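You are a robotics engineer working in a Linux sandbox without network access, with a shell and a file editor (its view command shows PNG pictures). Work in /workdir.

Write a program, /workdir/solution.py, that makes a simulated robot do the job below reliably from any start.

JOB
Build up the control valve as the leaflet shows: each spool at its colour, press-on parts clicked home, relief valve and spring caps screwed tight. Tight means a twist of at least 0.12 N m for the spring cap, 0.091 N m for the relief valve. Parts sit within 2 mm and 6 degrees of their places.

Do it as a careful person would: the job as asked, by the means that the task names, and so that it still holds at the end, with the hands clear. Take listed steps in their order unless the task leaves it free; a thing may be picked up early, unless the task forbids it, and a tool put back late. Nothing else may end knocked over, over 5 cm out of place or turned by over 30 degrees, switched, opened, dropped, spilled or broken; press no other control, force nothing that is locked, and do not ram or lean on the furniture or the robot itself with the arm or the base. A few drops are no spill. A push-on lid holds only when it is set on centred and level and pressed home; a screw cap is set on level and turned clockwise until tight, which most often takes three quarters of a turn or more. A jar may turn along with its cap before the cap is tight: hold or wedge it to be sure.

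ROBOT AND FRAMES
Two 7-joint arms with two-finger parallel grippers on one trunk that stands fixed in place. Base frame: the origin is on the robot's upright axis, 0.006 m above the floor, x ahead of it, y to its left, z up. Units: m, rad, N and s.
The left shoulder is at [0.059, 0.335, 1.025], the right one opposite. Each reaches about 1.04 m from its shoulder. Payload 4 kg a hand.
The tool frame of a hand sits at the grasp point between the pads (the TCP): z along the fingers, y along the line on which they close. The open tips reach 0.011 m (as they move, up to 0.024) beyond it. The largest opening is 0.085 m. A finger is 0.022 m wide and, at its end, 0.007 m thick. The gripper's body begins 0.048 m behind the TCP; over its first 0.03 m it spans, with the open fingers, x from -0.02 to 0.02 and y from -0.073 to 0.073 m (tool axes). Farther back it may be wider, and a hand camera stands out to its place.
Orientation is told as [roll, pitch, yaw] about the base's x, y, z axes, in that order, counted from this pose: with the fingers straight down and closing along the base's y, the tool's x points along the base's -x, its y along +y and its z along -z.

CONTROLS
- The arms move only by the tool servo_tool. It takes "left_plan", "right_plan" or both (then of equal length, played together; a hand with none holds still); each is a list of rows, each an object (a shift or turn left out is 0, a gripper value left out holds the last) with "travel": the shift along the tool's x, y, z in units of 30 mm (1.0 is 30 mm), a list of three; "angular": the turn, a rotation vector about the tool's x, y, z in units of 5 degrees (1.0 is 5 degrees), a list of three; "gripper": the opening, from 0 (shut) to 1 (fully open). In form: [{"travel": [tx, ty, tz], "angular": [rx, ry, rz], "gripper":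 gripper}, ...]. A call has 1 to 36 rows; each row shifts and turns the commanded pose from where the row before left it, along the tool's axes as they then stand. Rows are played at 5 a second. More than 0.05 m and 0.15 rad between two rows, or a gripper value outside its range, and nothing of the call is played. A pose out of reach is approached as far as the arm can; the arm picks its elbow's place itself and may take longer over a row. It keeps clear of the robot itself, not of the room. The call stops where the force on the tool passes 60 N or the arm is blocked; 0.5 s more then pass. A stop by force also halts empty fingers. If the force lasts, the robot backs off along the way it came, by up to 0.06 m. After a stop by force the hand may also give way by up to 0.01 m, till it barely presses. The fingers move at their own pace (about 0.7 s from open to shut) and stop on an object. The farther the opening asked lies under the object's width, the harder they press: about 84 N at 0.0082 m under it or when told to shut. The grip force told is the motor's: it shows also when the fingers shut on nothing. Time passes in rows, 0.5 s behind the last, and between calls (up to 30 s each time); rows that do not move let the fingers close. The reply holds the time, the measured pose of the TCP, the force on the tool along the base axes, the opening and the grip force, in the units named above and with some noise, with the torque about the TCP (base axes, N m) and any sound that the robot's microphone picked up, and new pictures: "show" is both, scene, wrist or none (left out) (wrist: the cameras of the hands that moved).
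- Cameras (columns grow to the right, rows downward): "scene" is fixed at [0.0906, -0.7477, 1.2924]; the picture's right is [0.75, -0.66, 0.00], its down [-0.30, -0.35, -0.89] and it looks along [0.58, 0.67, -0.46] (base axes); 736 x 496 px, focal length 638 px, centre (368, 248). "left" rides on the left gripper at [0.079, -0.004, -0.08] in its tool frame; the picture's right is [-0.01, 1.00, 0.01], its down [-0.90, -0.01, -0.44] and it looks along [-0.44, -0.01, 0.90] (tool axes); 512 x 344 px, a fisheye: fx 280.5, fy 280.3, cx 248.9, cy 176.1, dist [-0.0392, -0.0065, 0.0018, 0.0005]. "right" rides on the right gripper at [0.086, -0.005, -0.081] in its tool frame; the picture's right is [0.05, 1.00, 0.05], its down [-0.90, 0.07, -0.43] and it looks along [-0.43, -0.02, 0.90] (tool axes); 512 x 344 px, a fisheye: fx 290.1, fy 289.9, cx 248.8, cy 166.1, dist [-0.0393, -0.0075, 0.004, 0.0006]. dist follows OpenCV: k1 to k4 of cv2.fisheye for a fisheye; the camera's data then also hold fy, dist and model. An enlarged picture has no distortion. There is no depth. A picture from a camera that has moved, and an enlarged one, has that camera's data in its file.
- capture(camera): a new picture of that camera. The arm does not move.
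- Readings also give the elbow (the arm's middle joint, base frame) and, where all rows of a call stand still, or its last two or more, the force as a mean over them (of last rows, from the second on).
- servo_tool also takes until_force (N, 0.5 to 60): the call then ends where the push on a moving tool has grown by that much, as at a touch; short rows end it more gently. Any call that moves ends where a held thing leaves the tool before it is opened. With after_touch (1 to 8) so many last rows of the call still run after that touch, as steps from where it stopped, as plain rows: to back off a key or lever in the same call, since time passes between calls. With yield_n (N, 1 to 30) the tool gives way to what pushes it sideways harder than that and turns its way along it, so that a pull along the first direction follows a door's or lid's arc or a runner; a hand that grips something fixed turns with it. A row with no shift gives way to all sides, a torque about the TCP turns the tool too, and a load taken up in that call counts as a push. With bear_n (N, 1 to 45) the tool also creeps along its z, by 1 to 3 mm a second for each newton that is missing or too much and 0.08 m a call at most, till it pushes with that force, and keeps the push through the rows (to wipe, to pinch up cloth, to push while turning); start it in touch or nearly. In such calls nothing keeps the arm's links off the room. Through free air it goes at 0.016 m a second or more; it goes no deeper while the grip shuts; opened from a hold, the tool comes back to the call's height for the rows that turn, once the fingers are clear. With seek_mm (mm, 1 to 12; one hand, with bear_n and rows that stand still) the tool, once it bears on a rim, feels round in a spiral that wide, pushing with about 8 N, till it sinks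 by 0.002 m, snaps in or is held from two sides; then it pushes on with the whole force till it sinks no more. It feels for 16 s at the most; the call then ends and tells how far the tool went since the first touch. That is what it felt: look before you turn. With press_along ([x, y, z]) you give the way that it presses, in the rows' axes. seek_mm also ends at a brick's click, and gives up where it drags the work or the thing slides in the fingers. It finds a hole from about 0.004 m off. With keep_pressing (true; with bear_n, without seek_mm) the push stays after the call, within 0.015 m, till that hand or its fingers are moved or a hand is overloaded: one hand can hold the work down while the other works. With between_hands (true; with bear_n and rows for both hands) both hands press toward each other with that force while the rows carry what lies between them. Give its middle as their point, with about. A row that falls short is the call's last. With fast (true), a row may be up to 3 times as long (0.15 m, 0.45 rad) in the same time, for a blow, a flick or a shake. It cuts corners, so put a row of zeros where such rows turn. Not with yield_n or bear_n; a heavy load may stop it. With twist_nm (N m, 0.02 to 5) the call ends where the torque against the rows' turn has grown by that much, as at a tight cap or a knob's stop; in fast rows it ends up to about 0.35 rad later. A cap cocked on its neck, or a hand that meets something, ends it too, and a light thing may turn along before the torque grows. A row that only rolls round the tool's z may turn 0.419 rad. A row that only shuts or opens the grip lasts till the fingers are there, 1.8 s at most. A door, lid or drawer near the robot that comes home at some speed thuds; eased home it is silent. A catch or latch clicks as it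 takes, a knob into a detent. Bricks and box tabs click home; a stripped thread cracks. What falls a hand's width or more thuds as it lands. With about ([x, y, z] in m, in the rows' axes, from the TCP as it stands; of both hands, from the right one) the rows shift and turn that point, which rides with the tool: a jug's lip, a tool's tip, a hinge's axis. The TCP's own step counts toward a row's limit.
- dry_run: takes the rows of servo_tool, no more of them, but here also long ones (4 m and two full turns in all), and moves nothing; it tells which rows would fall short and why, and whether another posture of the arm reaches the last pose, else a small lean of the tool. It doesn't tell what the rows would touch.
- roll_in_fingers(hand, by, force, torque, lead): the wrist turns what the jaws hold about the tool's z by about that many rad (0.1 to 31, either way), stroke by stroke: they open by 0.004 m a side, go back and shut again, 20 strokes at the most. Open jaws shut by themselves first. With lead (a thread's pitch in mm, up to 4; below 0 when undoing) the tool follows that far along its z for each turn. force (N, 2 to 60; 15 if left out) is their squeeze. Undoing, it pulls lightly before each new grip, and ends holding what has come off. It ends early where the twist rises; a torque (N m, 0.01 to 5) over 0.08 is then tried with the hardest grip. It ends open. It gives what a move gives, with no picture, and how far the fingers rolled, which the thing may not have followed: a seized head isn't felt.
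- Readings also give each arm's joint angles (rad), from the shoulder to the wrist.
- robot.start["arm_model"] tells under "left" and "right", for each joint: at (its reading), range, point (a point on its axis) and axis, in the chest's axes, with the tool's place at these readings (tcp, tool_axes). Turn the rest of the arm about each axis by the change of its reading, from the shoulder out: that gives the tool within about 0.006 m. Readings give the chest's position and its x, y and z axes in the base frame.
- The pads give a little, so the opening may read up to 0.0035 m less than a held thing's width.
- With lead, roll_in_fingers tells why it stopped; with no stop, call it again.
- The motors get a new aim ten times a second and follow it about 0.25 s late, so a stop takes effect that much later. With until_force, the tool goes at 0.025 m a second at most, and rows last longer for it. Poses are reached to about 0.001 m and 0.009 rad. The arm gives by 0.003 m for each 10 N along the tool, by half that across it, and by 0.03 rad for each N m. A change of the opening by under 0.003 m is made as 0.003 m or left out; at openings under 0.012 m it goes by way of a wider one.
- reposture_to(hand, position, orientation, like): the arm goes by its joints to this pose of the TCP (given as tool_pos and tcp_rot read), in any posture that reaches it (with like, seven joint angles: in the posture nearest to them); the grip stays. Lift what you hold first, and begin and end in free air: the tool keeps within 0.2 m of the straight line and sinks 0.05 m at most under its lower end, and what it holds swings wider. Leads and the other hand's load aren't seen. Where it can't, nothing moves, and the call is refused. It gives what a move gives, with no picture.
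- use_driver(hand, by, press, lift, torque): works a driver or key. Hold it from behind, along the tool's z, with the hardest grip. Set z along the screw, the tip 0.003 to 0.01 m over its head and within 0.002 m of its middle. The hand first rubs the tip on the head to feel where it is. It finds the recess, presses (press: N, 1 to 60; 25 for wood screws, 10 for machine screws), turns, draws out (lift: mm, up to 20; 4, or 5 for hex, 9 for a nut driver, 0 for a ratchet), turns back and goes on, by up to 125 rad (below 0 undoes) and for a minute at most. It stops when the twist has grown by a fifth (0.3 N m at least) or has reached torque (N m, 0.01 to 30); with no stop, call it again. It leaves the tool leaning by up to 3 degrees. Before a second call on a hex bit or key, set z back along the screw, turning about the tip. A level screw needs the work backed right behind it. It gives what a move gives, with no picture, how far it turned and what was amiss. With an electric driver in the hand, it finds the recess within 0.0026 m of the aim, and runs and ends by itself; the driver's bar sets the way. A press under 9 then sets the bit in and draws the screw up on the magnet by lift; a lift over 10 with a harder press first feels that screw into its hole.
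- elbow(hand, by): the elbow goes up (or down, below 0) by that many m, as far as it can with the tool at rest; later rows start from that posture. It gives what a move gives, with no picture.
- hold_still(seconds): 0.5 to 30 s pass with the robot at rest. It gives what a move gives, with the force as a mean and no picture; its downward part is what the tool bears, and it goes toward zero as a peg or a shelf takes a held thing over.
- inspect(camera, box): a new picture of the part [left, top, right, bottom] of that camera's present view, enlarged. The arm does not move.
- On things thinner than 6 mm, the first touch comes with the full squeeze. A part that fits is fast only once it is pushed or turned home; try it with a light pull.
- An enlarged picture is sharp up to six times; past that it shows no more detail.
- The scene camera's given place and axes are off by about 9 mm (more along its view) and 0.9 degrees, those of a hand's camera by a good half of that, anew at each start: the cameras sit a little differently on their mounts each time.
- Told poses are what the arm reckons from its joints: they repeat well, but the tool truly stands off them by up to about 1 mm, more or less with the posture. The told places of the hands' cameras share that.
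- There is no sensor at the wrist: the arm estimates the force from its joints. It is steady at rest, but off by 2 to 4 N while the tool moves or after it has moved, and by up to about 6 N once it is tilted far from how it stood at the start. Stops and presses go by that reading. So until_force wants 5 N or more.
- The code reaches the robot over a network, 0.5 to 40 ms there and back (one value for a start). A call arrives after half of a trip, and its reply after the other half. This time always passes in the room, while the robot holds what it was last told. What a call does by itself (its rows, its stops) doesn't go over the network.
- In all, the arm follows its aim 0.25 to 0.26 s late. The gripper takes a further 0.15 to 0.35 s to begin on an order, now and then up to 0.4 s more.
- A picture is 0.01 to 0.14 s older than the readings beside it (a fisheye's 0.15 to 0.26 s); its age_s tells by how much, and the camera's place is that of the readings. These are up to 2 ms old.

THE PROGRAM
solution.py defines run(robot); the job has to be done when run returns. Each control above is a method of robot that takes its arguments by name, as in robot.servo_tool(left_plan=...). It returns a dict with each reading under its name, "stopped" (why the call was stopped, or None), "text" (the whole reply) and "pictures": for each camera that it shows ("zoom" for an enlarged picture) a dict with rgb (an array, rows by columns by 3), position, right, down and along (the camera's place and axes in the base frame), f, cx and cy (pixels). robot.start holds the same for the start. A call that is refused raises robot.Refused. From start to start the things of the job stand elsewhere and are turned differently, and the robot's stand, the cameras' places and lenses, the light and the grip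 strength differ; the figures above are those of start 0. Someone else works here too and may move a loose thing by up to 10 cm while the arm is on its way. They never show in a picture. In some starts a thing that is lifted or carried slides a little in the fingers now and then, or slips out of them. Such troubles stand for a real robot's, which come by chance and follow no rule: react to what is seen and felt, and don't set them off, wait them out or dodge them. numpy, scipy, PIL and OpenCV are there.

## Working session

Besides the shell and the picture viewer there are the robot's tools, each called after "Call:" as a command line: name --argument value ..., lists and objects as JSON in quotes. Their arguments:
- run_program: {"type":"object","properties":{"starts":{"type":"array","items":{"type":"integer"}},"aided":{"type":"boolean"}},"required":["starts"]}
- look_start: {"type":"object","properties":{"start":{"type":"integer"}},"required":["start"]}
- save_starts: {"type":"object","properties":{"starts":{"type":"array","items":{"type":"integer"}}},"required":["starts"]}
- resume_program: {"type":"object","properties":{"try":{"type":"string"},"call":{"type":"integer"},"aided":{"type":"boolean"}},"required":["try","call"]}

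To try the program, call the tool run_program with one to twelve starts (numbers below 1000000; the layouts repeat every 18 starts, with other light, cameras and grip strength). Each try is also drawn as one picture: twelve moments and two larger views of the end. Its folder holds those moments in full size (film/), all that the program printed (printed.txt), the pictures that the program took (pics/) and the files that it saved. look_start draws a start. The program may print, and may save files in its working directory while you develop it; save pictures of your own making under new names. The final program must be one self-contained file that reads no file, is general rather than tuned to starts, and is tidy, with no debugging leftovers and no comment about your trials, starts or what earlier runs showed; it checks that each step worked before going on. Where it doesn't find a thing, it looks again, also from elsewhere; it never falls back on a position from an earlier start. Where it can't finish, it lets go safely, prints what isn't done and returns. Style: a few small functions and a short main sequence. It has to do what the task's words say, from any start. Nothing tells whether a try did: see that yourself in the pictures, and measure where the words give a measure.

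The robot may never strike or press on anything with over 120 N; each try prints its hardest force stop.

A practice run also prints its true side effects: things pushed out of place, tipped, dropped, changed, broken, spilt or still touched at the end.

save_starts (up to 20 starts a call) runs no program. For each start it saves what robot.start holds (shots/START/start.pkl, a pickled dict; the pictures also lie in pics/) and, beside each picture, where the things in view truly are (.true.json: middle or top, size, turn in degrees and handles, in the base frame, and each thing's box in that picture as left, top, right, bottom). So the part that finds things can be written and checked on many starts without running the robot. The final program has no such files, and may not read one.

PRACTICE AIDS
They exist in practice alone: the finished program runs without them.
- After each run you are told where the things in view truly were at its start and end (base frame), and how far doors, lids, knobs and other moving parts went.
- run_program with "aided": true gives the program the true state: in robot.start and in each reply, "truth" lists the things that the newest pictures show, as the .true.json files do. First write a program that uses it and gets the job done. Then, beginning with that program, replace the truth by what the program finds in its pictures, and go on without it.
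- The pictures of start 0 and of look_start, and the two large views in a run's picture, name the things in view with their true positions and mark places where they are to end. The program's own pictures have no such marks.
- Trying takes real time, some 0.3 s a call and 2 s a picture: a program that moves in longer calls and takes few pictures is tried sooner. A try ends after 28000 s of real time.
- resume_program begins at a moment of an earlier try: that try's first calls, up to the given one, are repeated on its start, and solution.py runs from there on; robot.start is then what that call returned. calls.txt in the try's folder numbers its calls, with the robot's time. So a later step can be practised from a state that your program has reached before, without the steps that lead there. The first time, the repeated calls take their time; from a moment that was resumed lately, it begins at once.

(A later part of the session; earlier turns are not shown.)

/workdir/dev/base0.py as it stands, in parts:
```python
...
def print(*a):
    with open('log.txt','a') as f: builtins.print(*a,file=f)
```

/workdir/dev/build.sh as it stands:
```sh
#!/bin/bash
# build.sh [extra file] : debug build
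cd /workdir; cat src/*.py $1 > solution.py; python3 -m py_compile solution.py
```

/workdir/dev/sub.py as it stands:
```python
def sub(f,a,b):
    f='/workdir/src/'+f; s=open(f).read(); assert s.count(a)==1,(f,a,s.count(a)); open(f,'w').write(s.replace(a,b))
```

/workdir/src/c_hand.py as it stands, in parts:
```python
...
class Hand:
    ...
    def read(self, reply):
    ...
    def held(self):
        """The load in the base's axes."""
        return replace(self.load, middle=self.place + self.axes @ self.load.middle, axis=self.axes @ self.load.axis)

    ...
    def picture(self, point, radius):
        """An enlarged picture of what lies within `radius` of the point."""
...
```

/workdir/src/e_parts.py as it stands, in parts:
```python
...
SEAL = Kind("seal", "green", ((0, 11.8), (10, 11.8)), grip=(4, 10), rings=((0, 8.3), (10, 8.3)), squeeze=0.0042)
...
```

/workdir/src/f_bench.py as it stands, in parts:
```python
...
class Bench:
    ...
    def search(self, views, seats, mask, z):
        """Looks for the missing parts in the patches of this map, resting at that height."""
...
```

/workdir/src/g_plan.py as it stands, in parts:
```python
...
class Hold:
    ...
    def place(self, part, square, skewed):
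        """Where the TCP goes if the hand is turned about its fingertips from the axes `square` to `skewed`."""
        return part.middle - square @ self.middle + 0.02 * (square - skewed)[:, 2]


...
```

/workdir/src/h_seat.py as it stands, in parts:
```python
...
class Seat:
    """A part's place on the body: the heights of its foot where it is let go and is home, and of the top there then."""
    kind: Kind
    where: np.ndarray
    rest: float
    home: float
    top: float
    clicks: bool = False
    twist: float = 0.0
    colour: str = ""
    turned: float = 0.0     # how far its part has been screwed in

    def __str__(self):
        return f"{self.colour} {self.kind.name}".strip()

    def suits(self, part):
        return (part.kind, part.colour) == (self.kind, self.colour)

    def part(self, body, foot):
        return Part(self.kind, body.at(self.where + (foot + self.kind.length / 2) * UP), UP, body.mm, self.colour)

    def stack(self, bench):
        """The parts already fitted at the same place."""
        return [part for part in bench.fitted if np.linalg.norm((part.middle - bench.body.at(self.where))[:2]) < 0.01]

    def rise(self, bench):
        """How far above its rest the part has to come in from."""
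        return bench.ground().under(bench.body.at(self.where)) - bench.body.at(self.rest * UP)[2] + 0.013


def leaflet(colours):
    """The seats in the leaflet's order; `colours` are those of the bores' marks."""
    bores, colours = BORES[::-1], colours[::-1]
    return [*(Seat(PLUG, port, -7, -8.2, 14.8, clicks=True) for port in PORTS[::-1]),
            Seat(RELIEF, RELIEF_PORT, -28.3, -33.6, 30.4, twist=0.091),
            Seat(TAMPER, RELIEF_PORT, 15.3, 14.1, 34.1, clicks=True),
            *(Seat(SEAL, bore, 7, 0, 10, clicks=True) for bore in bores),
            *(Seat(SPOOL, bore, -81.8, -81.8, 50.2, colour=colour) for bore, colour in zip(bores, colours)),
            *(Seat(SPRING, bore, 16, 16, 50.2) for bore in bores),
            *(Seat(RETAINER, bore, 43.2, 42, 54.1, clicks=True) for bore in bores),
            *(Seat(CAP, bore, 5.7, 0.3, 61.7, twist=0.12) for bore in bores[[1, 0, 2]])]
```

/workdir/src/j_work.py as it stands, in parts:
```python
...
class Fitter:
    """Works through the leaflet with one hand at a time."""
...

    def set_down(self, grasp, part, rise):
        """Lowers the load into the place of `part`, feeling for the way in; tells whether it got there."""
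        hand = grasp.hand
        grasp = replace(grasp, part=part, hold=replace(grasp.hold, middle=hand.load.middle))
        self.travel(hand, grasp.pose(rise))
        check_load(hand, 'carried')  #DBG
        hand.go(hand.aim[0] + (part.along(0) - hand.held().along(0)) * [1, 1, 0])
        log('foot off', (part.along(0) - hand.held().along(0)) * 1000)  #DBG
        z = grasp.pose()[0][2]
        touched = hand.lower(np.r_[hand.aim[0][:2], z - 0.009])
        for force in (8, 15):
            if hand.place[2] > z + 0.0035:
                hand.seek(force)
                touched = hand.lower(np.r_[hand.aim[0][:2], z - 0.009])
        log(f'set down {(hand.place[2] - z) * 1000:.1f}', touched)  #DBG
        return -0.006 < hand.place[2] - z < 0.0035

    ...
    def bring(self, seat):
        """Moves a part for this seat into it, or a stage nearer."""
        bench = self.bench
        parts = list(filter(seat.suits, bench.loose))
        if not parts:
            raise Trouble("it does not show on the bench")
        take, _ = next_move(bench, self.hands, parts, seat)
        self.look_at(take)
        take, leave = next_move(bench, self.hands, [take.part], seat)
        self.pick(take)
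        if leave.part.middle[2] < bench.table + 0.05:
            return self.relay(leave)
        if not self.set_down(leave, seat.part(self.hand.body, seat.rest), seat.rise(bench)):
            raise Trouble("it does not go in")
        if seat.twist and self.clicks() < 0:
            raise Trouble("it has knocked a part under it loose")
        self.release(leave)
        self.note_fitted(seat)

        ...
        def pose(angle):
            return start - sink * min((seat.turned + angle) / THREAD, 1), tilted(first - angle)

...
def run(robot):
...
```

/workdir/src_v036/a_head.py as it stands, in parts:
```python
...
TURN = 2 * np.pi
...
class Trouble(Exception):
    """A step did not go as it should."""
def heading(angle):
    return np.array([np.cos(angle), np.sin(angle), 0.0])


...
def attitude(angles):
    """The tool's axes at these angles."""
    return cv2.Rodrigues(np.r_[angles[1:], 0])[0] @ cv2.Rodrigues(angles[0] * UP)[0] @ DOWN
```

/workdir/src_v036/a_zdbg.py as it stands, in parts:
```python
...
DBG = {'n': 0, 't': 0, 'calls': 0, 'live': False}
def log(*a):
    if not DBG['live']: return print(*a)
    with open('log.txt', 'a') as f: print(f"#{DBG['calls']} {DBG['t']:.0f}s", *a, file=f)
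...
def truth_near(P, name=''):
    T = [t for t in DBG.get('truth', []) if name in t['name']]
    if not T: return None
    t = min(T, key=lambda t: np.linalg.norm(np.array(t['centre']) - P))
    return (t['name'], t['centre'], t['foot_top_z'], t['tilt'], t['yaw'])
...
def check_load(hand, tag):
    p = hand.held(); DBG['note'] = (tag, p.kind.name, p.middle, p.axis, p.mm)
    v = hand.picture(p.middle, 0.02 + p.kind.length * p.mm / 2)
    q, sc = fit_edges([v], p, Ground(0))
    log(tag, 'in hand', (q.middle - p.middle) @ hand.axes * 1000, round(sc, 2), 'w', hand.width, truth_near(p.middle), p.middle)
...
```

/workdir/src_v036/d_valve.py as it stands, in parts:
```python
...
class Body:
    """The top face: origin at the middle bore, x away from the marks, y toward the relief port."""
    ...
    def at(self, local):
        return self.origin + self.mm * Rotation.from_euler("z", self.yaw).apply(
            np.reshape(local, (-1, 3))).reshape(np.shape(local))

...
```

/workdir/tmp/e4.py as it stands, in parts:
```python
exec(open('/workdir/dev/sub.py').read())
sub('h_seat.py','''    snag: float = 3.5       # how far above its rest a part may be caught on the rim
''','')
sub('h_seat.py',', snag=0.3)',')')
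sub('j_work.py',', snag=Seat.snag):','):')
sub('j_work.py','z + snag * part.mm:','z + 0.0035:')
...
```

View /workdir/tmp/m.png

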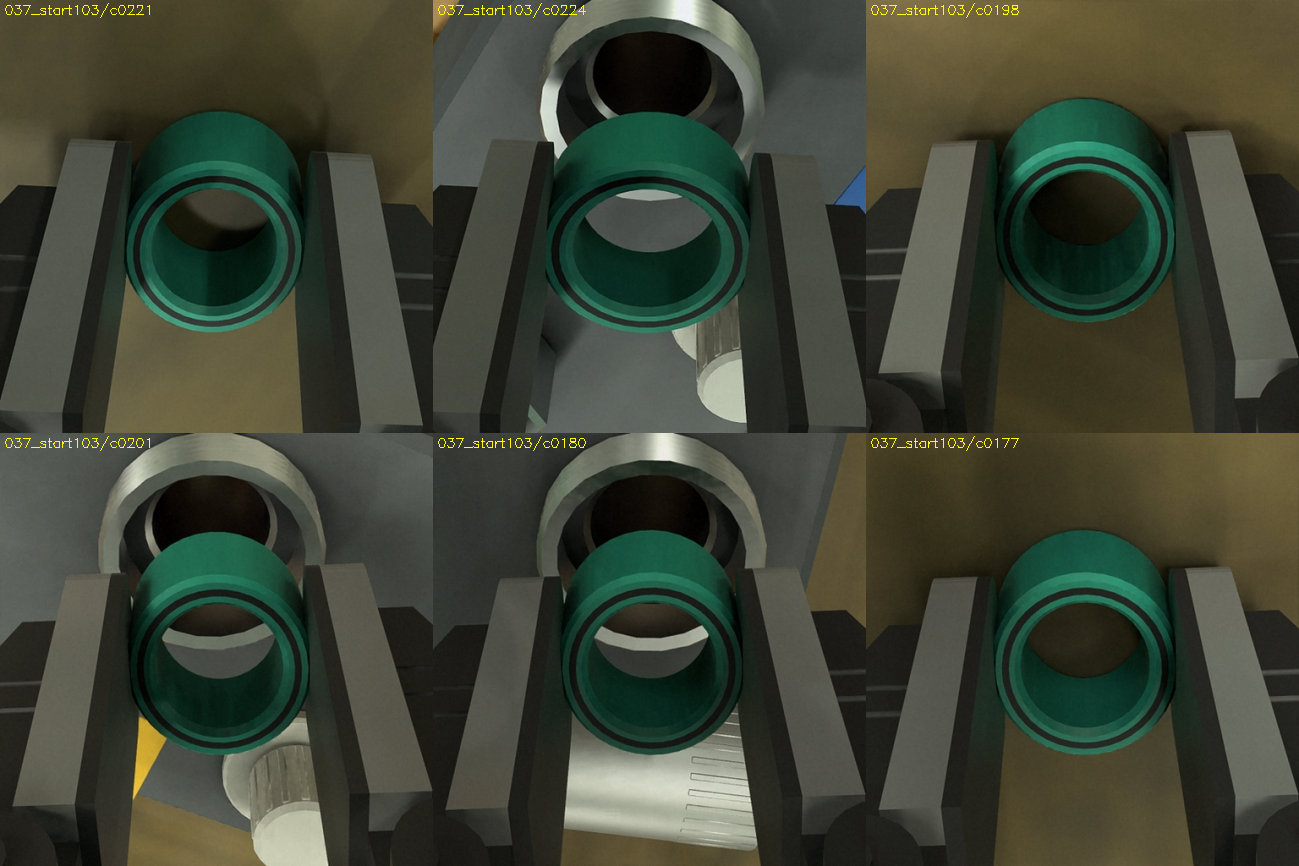

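```bash
cd /workdir && cat > tmp/t60.py <<'E'
import re,glob,pickle,numpy as np,sys
sys.path.insert(0,'dev')
np.set_printoptions(precision=1,suppress=True,linewidth=200,sign=' ')
import subprocess; subprocess.run(['dev/build.sh'])
sys.path.insert(0,'/workdir'); import solution as S
R=[]
for f in sorted(glob.glob('/workdir/runs/03[2-6]*/log.txt')):
    d=f[:-7]; k=None; rows=[]
    try: B=pickle.load(open(d+'bench0.pkl','rb'))
    except: continue
    # true bores
    tr=[]
    for p in sorted(glob.glob(d+'c*.pkl')):
        T=pickle.load(open(p,'rb')).get('truth') or []
        tr+=[t['centre'] for t in T if 'spool seal' in t['name'] and abs(t['centre'][2]-B['body'][0][2]-0.005)<0.002 and t['tilt']<1]
    tr=np.array(tr)
    for l in open(f):
        if '=====' in l: k=l.split('===== ')[1].strip()
        if k!='seal': continue
        if 'carried in hand' in l:
            n=int(l.split()[0][1:]); P=pickle.load(open(d+f'c{n:04d}.pkl','rb')); mid=P['note'][2]
            T=[t for t in P['truth'] or [] if 'seal' in t['name']]
            t=min(T,key=lambda t:np.linalg.norm(t['centre']-mid)) if T else None
        if '[lower' in l: p=np.array(re.search(r'p=\[(.*?)\]',l).group(1).split(),float); a=np.array(re.search(r'a=\[(.*?)\]',l).group(1).split(),float)
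        if 'set down' in l and t and len(tr):
            b=S.Body(*B['cal'][P['side']][:3]); bores=b.at(S.BORES); bore=min(bores,key=lambda x:np.linalg.norm(x-mid))
            if np.linalg.norm((bore-mid)[:2])>0.01: continue
            near=tr[np.linalg.norm((tr-bore)[:,:2],axis=1)<0.005]
            if not len(near): continue
            tb=np.median(near,0); ax=P['axes']
            load=(mid-P['place'])@ax; end=p+S.attitude(a)@load
            inhand=(np.array(t['centre'])-mid); cal=bore-tb; drift=end-bore
            v=[(x*[1,1,0]@ax)[:2]*1000 for x in (inhand,cal,inhand+cal,drift,inhand+cal+drift)]
            R.append(np.ravel(v)); print(d[-12:-1],P['side'][0],*v,round(np.hypot(*v[-1]),1),'tilt',t['tilt'],'w',P['width'],'d',l.split()[4])
R=np.array(R); np.set_printoptions(precision=2); print(R.mean(0),R.std(0))
E
python3 tmp/t60.py
```

```text
032_start59 l [-0.0872 -0.9904] [-0.544   0.6732] [-0.6312 -0.3173] [ 0.086  -0.0006] [-0.5452 -0.3178] 0.6 tilt 0 w 0.0203 d -2.2
032_start59 l [ 0.2723  0.0967] [-0.6358  0.0204] [-0.3634  0.1171] [-0.0994  0.4847] [-0.4628  0.6018] 0.8 tilt 0 w 0.0203 d -2.2
032_start59 l [-0.138  -0.7119] [-0.2732  0.9647] [-0.4112  0.2528] [ 0.5558  0.3894] [ 0.1445  0.6422] 0.7 tilt 0 w 0.0203 d -3.4
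032_start62 r [-0.6233  0.4468] [ 0.4147 -0.3777] [-0.2086  0.0691] [ 0.6085 -0.3158] [ 0.3999 -0.2468] 0.5 tilt 0 w 0.0216 d -3.4
032_start62 r [-0.5731  0.246 ] [ 0.2777 -0.0782] [-0.2954  0.1678] [ 0.4003  0.3584] [ 0.105   0.5262] 0.5 tilt 0 w 0.0216 d -2.1
032_start62 r [ 0.1667  0.0646] [-0.0583 -0.4002] [ 0.1084 -0.3356] [-0.091  -0.0719] [ 0.0173 -0.4075] 0.4 tilt 0 w 0.0221 d -3.9
032_start71 r [-0.0742  0.4744] [ 0.7445  0.8832] [ 0.6703  1.3576] [ 0.0683  0.0066] [ 0.7386  1.3642] 1.6 tilt 0 w 0.0212 d -3.0
032_start71 l [-1.5174 -0.8866] [ 0.7712  0.016 ] [-0.7462 -0.8706] [ 1.4022  0.2054] [ 0.6559 -0.6652] 0.9 tilt 0 w 0.0199 d -2.0
032_start71 r [-1.2138  0.2697] [ 0.463   0.0979] [-0.7508  0.3676] [ 0.4432  0.3682] [-0.3075  0.7358] 0.8 tilt 1 w 0.0216 d -2.2
032_start75 r [-0.7297  0.6625] [-0.4594 -0.6551] [-1.189   0.0074] [-0.0454 -0.199 ] [-1.2345 -0.1916] 1.2 tilt 0 w 0.0244 d 0.4
032_start75 r [-0.6785 -0.0007] [ 0.2035 -0.2794] [-0.475  -0.2801] [ 0.1296  0.3557] [-0.3454  0.0756] 0.4 tilt 0 w 0.0212 d -2.6
032_start75 r [-0.0885 -0.088 ] [-0.1936 -0.3152] [-0.2821 -0.4032] [ 0.282  -0.0391] [-0.0001 -0.4423] 0.4 tilt 0 w 0.0231 d -0.1
032_start81 r [-0.7916  0.0287] [-0.0406  0.2385] [-0.8322  0.2672] [ 0.7969 -0.2673] [-0.0354 -0.0002] 0.0 tilt 0 w 0.0231 d -1.6
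032_start81 r [-0.5822  0.3889] [ 0.2936  0.2699] [-0.2885  0.6588] [ 0.4108 -0.0305] [ 0.1223  0.6283] 0.6 tilt 0 w 0.0192 d -2.4
032_start81 r [-0.7492 -0.0056] [ 0.3352 -0.4077] [-0.414  -0.4133] [ 1.0794 -0.3062] [ 0.6655 -0.7195] 1.0 tilt 0 w 0.0224 d -2.7
032_start85 r [ 0.0636  0.1871] [ 0.2861 -0.1768] [ 0.3497  0.0103] [-0.3504  0.2334] [-0.0007  0.2437] 0.2 tilt 0 w 0.0216 d -2.1
032_start85 r [-0.864   0.0551] [-0.1334 -0.1077] [-0.9973 -0.0526] [-0.4971  0.3082] [-1.4944  0.2556] 1.5 tilt 0 w 0.0216 d -2.6
032_start85 l [-1.369  -0.1796] [ 0.4289 -0.3637] [-0.94   -0.5434] [ 0.5526  0.2045] [-0.3874 -0.3389] 0.5 tilt 0 w 0.0216 d -1.0
032_start86 r [-0.8517  0.1931] [ 0.4139 -0.1967] [-0.4377 -0.0036] [-0.0409 -0.0737] [-0.4787 -0.0773] 0.5 tilt 0 w 0.0191 d -1.8
032_start86 r [-0.1503  0.0461] [-0.0848  0.485 ] [-0.2351  0.5311] [-0.6857 -0.7289] [-0.9207 -0.1977] 0.9 tilt 0 w 0.0191 d -3.0
032_start86 r [ 0.0751  0.0013] [ 0.0223 -0.1084] [ 0.0974 -0.1072] [ 0.3226 -0.3003] [ 0.42   -0.4075] 0.6 tilt 0 w 0.0191 d -3.2
032_start87 r [-0.2365  0.2512] [ 0.6201 -0.1465] [ 0.3836  0.1047] [ 0.3138 -0.3071] [ 0.6974 -0.2024] 0.7 tilt 0 w 0.0241 d -1.7
032_start87 r [ 0.1792  0.5858] [-0.6063  0.1671] [-0.4271  0.753 ] [-0.2985 -0.2641] [-0.7256  0.4889] 0.9 tilt 0 w 0.0187 d -3.8
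033_start59 l [-0.6256 -1.0648] [ 0.0427  0.2293] [-0.5829 -0.8356] [ 0.645   0.4772] [ 0.0621 -0.3583] 0.4 tilt 0 w 0.0195 d -3.7
033_start59 l [-1.0789 -0.2908] [-0.1477  0.3022] [-1.2265  0.0114] [ 1.3822  0.2451] [ 0.1557  0.2565] 0.3 tilt 1 w 0.0195 d -2.1
033_start59 l [-1.0563  0.0045] [-0.3232  0.6183] [-1.3795  0.6228] [ 0.7825  0.2734] [-0.597   0.8962] 1.1 tilt 0 w 0.0237 d -2.9
033_start62 r [-0.6535  0.0049] [ 0.3666 -0.4109] [-0.2869 -0.406 ] [ 0.4861  0.76  ] [ 0.1992  0.354 ] 0.4 tilt 0 w 0.0212 d -3.2
033_start62 r [-0.1058  0.5661] [ 0.1805 -0.2276] [ 0.0747  0.3385] [-0.3367  0.1569] [-0.2619  0.4954] 0.6 tilt 0 w 0.0212 d -3.6
033_start62 r [-0.2437 -0.2206] [-0.1166 -0.3885] [-0.3602 -0.6091] [ 0.1804  0.1371] [-0.1798 -0.4721] 0.5 tilt 0 w 0.0239 d -2.9
033_start71 r [-0.3618 -0.3344] [ 0.4064  1.0261] [ 0.0445  0.6917] [ 0.2429 -0.4874] [ 0.2875  0.2043] 0.4 tilt 0 w 0.0204 d -4.2
033_start71 l [-0.877  -0.9942] [ 0.8155  0.3191] [-0.0615 -0.6751] [ 1.2442  0.3221] [ 1.1827 -0.353 ] 1.2 tilt 0 w 0.0212 d -1.9
033_start71 r [-0.9043  0.1881] [ 0.3592 -0.0146] [-0.5451  0.1735] [ 0.4912  0.1386] [-0.0539  0.3121] 0.3 tilt 0 w 0.0195 d -4.0
035_start72 r [-1.0127  0.3723] [ 0.8891 -0.3249] [-0.1236  0.0473] [-0.5761 -0.1501] [-0.6997 -0.1027] 0.7 tilt 0 w 0.0167 d -2.3
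035_start72 l [-3.1288  0.005 ] [ 1.2116 -0.249 ] [-1.9172 -0.244 ] [ 1.1696  0.394 ] [-0.7476  0.15  ] 0.8 tilt 0 w 0.0167 d -3.1
035_start72 r [ 0.1377  0.3394] [-0.1498  0.3019] [-0.0122  0.6413] [ 0.8191  0.0002] [ 0.807   0.6415] 1.0 tilt 0 w 0.0219 d -0.2
035_start75 r [-0.2477  0.4809] [-0.7511 -0.3994] [-0.9988  0.0816] [ 0.4536 -0.5306] [-0.5452 -0.449 ] 0.7 tilt 0 w 0.0244 d -3.3
035_start75 r [-0.3075  0.1009] [-0.0044  0.0322] [-0.3119  0.1331] [ 0.9099 -0.7321] [ 0.598 -0.599] 0.8 tilt 0 w 0.0241 d -2.0
035_start75 r [-0.2358  0.3289] [-0.4656 -0.255 ] [-0.7014  0.0739] [ 0.6012 -0.2728] [-0.1002 -0.1988] 0.2 tilt 0 w 0.0231 d -2.0
035_start88 r [-0.273   0.4902] [ 0.1685 -0.4749] [-0.1045  0.0153] [ 0.7577  0.112 ] [ 0.6532  0.1273] 0.7 tilt 0 w 0.0168 d -1.8
035_start88 r [-0.6262  0.1434] [ 0.0809  0.1392] [-0.5453  0.2827] [ 0.2879  0.1945] [-0.2574  0.4772] 0.5 tilt 0 w 0.0192 d -1.5
035_start88 r [ 0.2339  0.1165] [-0.3016 -0.1303] [-0.0677 -0.0139] [ 0.2768 -0.1846] [ 0.2091 -0.1985] 0.3 tilt 0 w 0.0228 d -2.1
036_start54 r [ 0.0779  0.2992] [ 0.0948 -0.4896] [ 0.1727 -0.1904] [ 0.0285 -0.5093] [ 0.2011 -0.6997] 0.7 tilt 0 w 0.0175 d -2.4
036_start54 r [ 0.0819 -0.0107] [ 0.1244  0.5336] [ 0.2063  0.5229] [-0.0452  0.4746] [ 0.161   0.9975] 1.0 tilt 0 w 0.0217 d -2.5
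036_start54 l [-0.8086 -0.8283] [ 0.0402  0.2916] [-0.7684 -0.5367] [-0.0091 -0.0003] [-0.7775 -0.537 ] 0.9 tilt 0 w 0.0217 d -2.3
036_start55 r [ 0.5232 -0.4914] [-0.4474  1.0411] [ 0.0758  0.5498] [-0.126   0.0476] [-0.0502  0.5974] 0.6 tilt 0 w 0.0228 d -2.8
036_start55 r [-0.3874 -0.5561] [ 0.3848  0.4791] [-0.0026 -0.077 ] [-0.4559  0.4858] [-0.4584  0.4088] 0.6 tilt 0 w 0.0196 d -3.1
036_start55 r [-0.2651 -0.6641] [-0.7698  0.7032] [-1.0348  0.0391] [-0.0864  0.2816] [-1.1212  0.3207] 1.2 tilt 0 w 0.0223 d 0.6
036_start56 r [-0.2925  0.2165] [-0.1169  0.2578] [-0.4093  0.4744] [-0.0714  0.0907] [-0.4807  0.5651] 0.7 tilt 0 w 0.0188 d -2.8
036_start56 r [-0.7868  0.432 ] [-0.6324  0.5113] [-1.4192  0.9432] [ 1.3612 -0.1712] [-0.058  0.772] 0.8 tilt 0 w 0.0237 d -1.3
036_start56 r [-0.216  -0.4542] [-0.6238  0.1738] [-0.8398 -0.2804] [ 0.1661  0.5287] [-0.6737  0.2483] 0.7 tilt 0 w 0.0244 d 2.2
036_start58 r [-0.9374  0.1242] [-0.0905  0.2445] [-1.0279  0.3687] [ 0.8193 -0.372 ] [-0.2086 -0.0032] 0.2 tilt 0 w 0.022 d -2.5
036_start58 l [-0.7211 -0.0989] [ 0.3579 -0.7814] [-0.3632 -0.8803] [ 0.5551  0.4264] [ 0.1919 -0.4539] 0.5 tilt 0 w 0.022 d -3.3
036_start58 l [-0.4994 -0.0007] [ 0.0421  0.645 ] [-0.4574  0.6443] [ 0.3552  0.3555] [-0.1022  0.9999] 1.0 tilt 0 w 0.0252 d -2.4
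036_start60 r [-0.382   0.1228] [-0.3042 -0.1751] [-0.6862 -0.0523] [-0.1942 -0.1014] [-0.8805 -0.1537] 0.9 tilt 0 w 0.0227 d -0.9
036_start60 r [ 0.4185  0.0538] [-0.2236  0.189 ] [ 0.195   0.2428] [-0.25   -0.1867] [-0.0551  0.0561] 0.1 tilt 0 w 0.0173 d -2.2
036_start60 r [-0.0096 -0.0415] [ 0.4178  0.014 ] [ 0.4082 -0.0275] [-0.1886  0.0501] [ 0.2197  0.0227] 0.2 tilt 0 w 0.0225 d -1.0
[-0.47 -0.01  0.05  0.07 -0.42  0.06  0.3   0.04 -0.11  0.1 ] [ 0.58  0.42  0.44  0.43  0.51  0.46  0.51  0.33  0.54  0.49]
```

```bash
cd /workdir && python3 - <<'E'
exec(open('/workdir/dev/sub.py').read())
sub('j_work.py','''    def set_down(self, grasp, part, rise):
        """Lowers the load into the place of `part`, feeling for the way in; tells whether it got there."""''','''    def set_down(self, grasp, part, rise, leeway=0.0035):
        """Lowers the load into the place of `part`, feeling for the way in; tells whether it got there."""''')
sub('j_work.py','''            if hand.place[2] > z + 0.0035:''','''            if hand.place[2] > z + leeway:''')
sub('j_work.py','''        return -0.006 < hand.place[2] - z < 0.0035''','''        return -0.006 < hand.place[2] - z < leeway''')
sub('j_work.py','''seat.rest), seat.rise(bench)):''','''seat.rest), seat.rise(bench), seat.leeway):''')
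sub('h_seat.py','''    colour: str = ""
''','''    colour: str = ""
    leeway: float = 0.0035  # a part that stops farther above its rest has met a rim
''')
sub('h_seat.py','''7, 0, 10, clicks=True)''','''7, 0, 10, clicks=True, leeway=0)''')
E
cat > tmp/x_seal.py <<'E'


_set_down, _leaflet, _release, _fit_next = Fitter.set_down, leaflet, Fitter.release, Fitter.fit_next
def leaflet(colours):
    return sorted(_leaflet(colours), key=lambda seat: seat.kind is not SEAL)
def set_down(self, grasp, part, rise, *a):
    pos = np.array(DBG['robot'].start['pictures']['scene']['position'])
    rng = DBG.setdefault('rng', np.random.default_rng(int(abs(pos * [1, 7, 31]).sum() * 1e4)))
    if part.kind is SEAL and part.middle[2] > self.bench.table + 0.05 and DBG.get('k') != len(self.seats):
        DBG['k'] = len(self.seats); off = 0.0014 * heading(rng.uniform(0, TURN))
        log('NOTE offset', (off @ attitude(grasp.pose()[1]) * 1000).round(1)[:2])
        part = replace(part, middle=part.middle + off); rise = 0.008
    ok = _set_down(self, grasp, part, rise, *a)
    check_load(grasp.hand, 'down')
    return ok
def release(self, grasp):
    p = grasp.hand.held().middle
    _release(self, grasp); grasp.hand.picture(p, 0.025); log('released', truth_near(p))
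def fit_next(self):
    if self.seats[0].kind is not SEAL: raise Trouble('TEST over')
    _fit_next(self)
Fitter.set_down, Fitter.release, Fitter.fit_next = set_down, release, fit_next
_print = print
def print(s): _print(s[:70])
E
dev/build.sh tmp/x_seal.py
```

```text
(no output)
```

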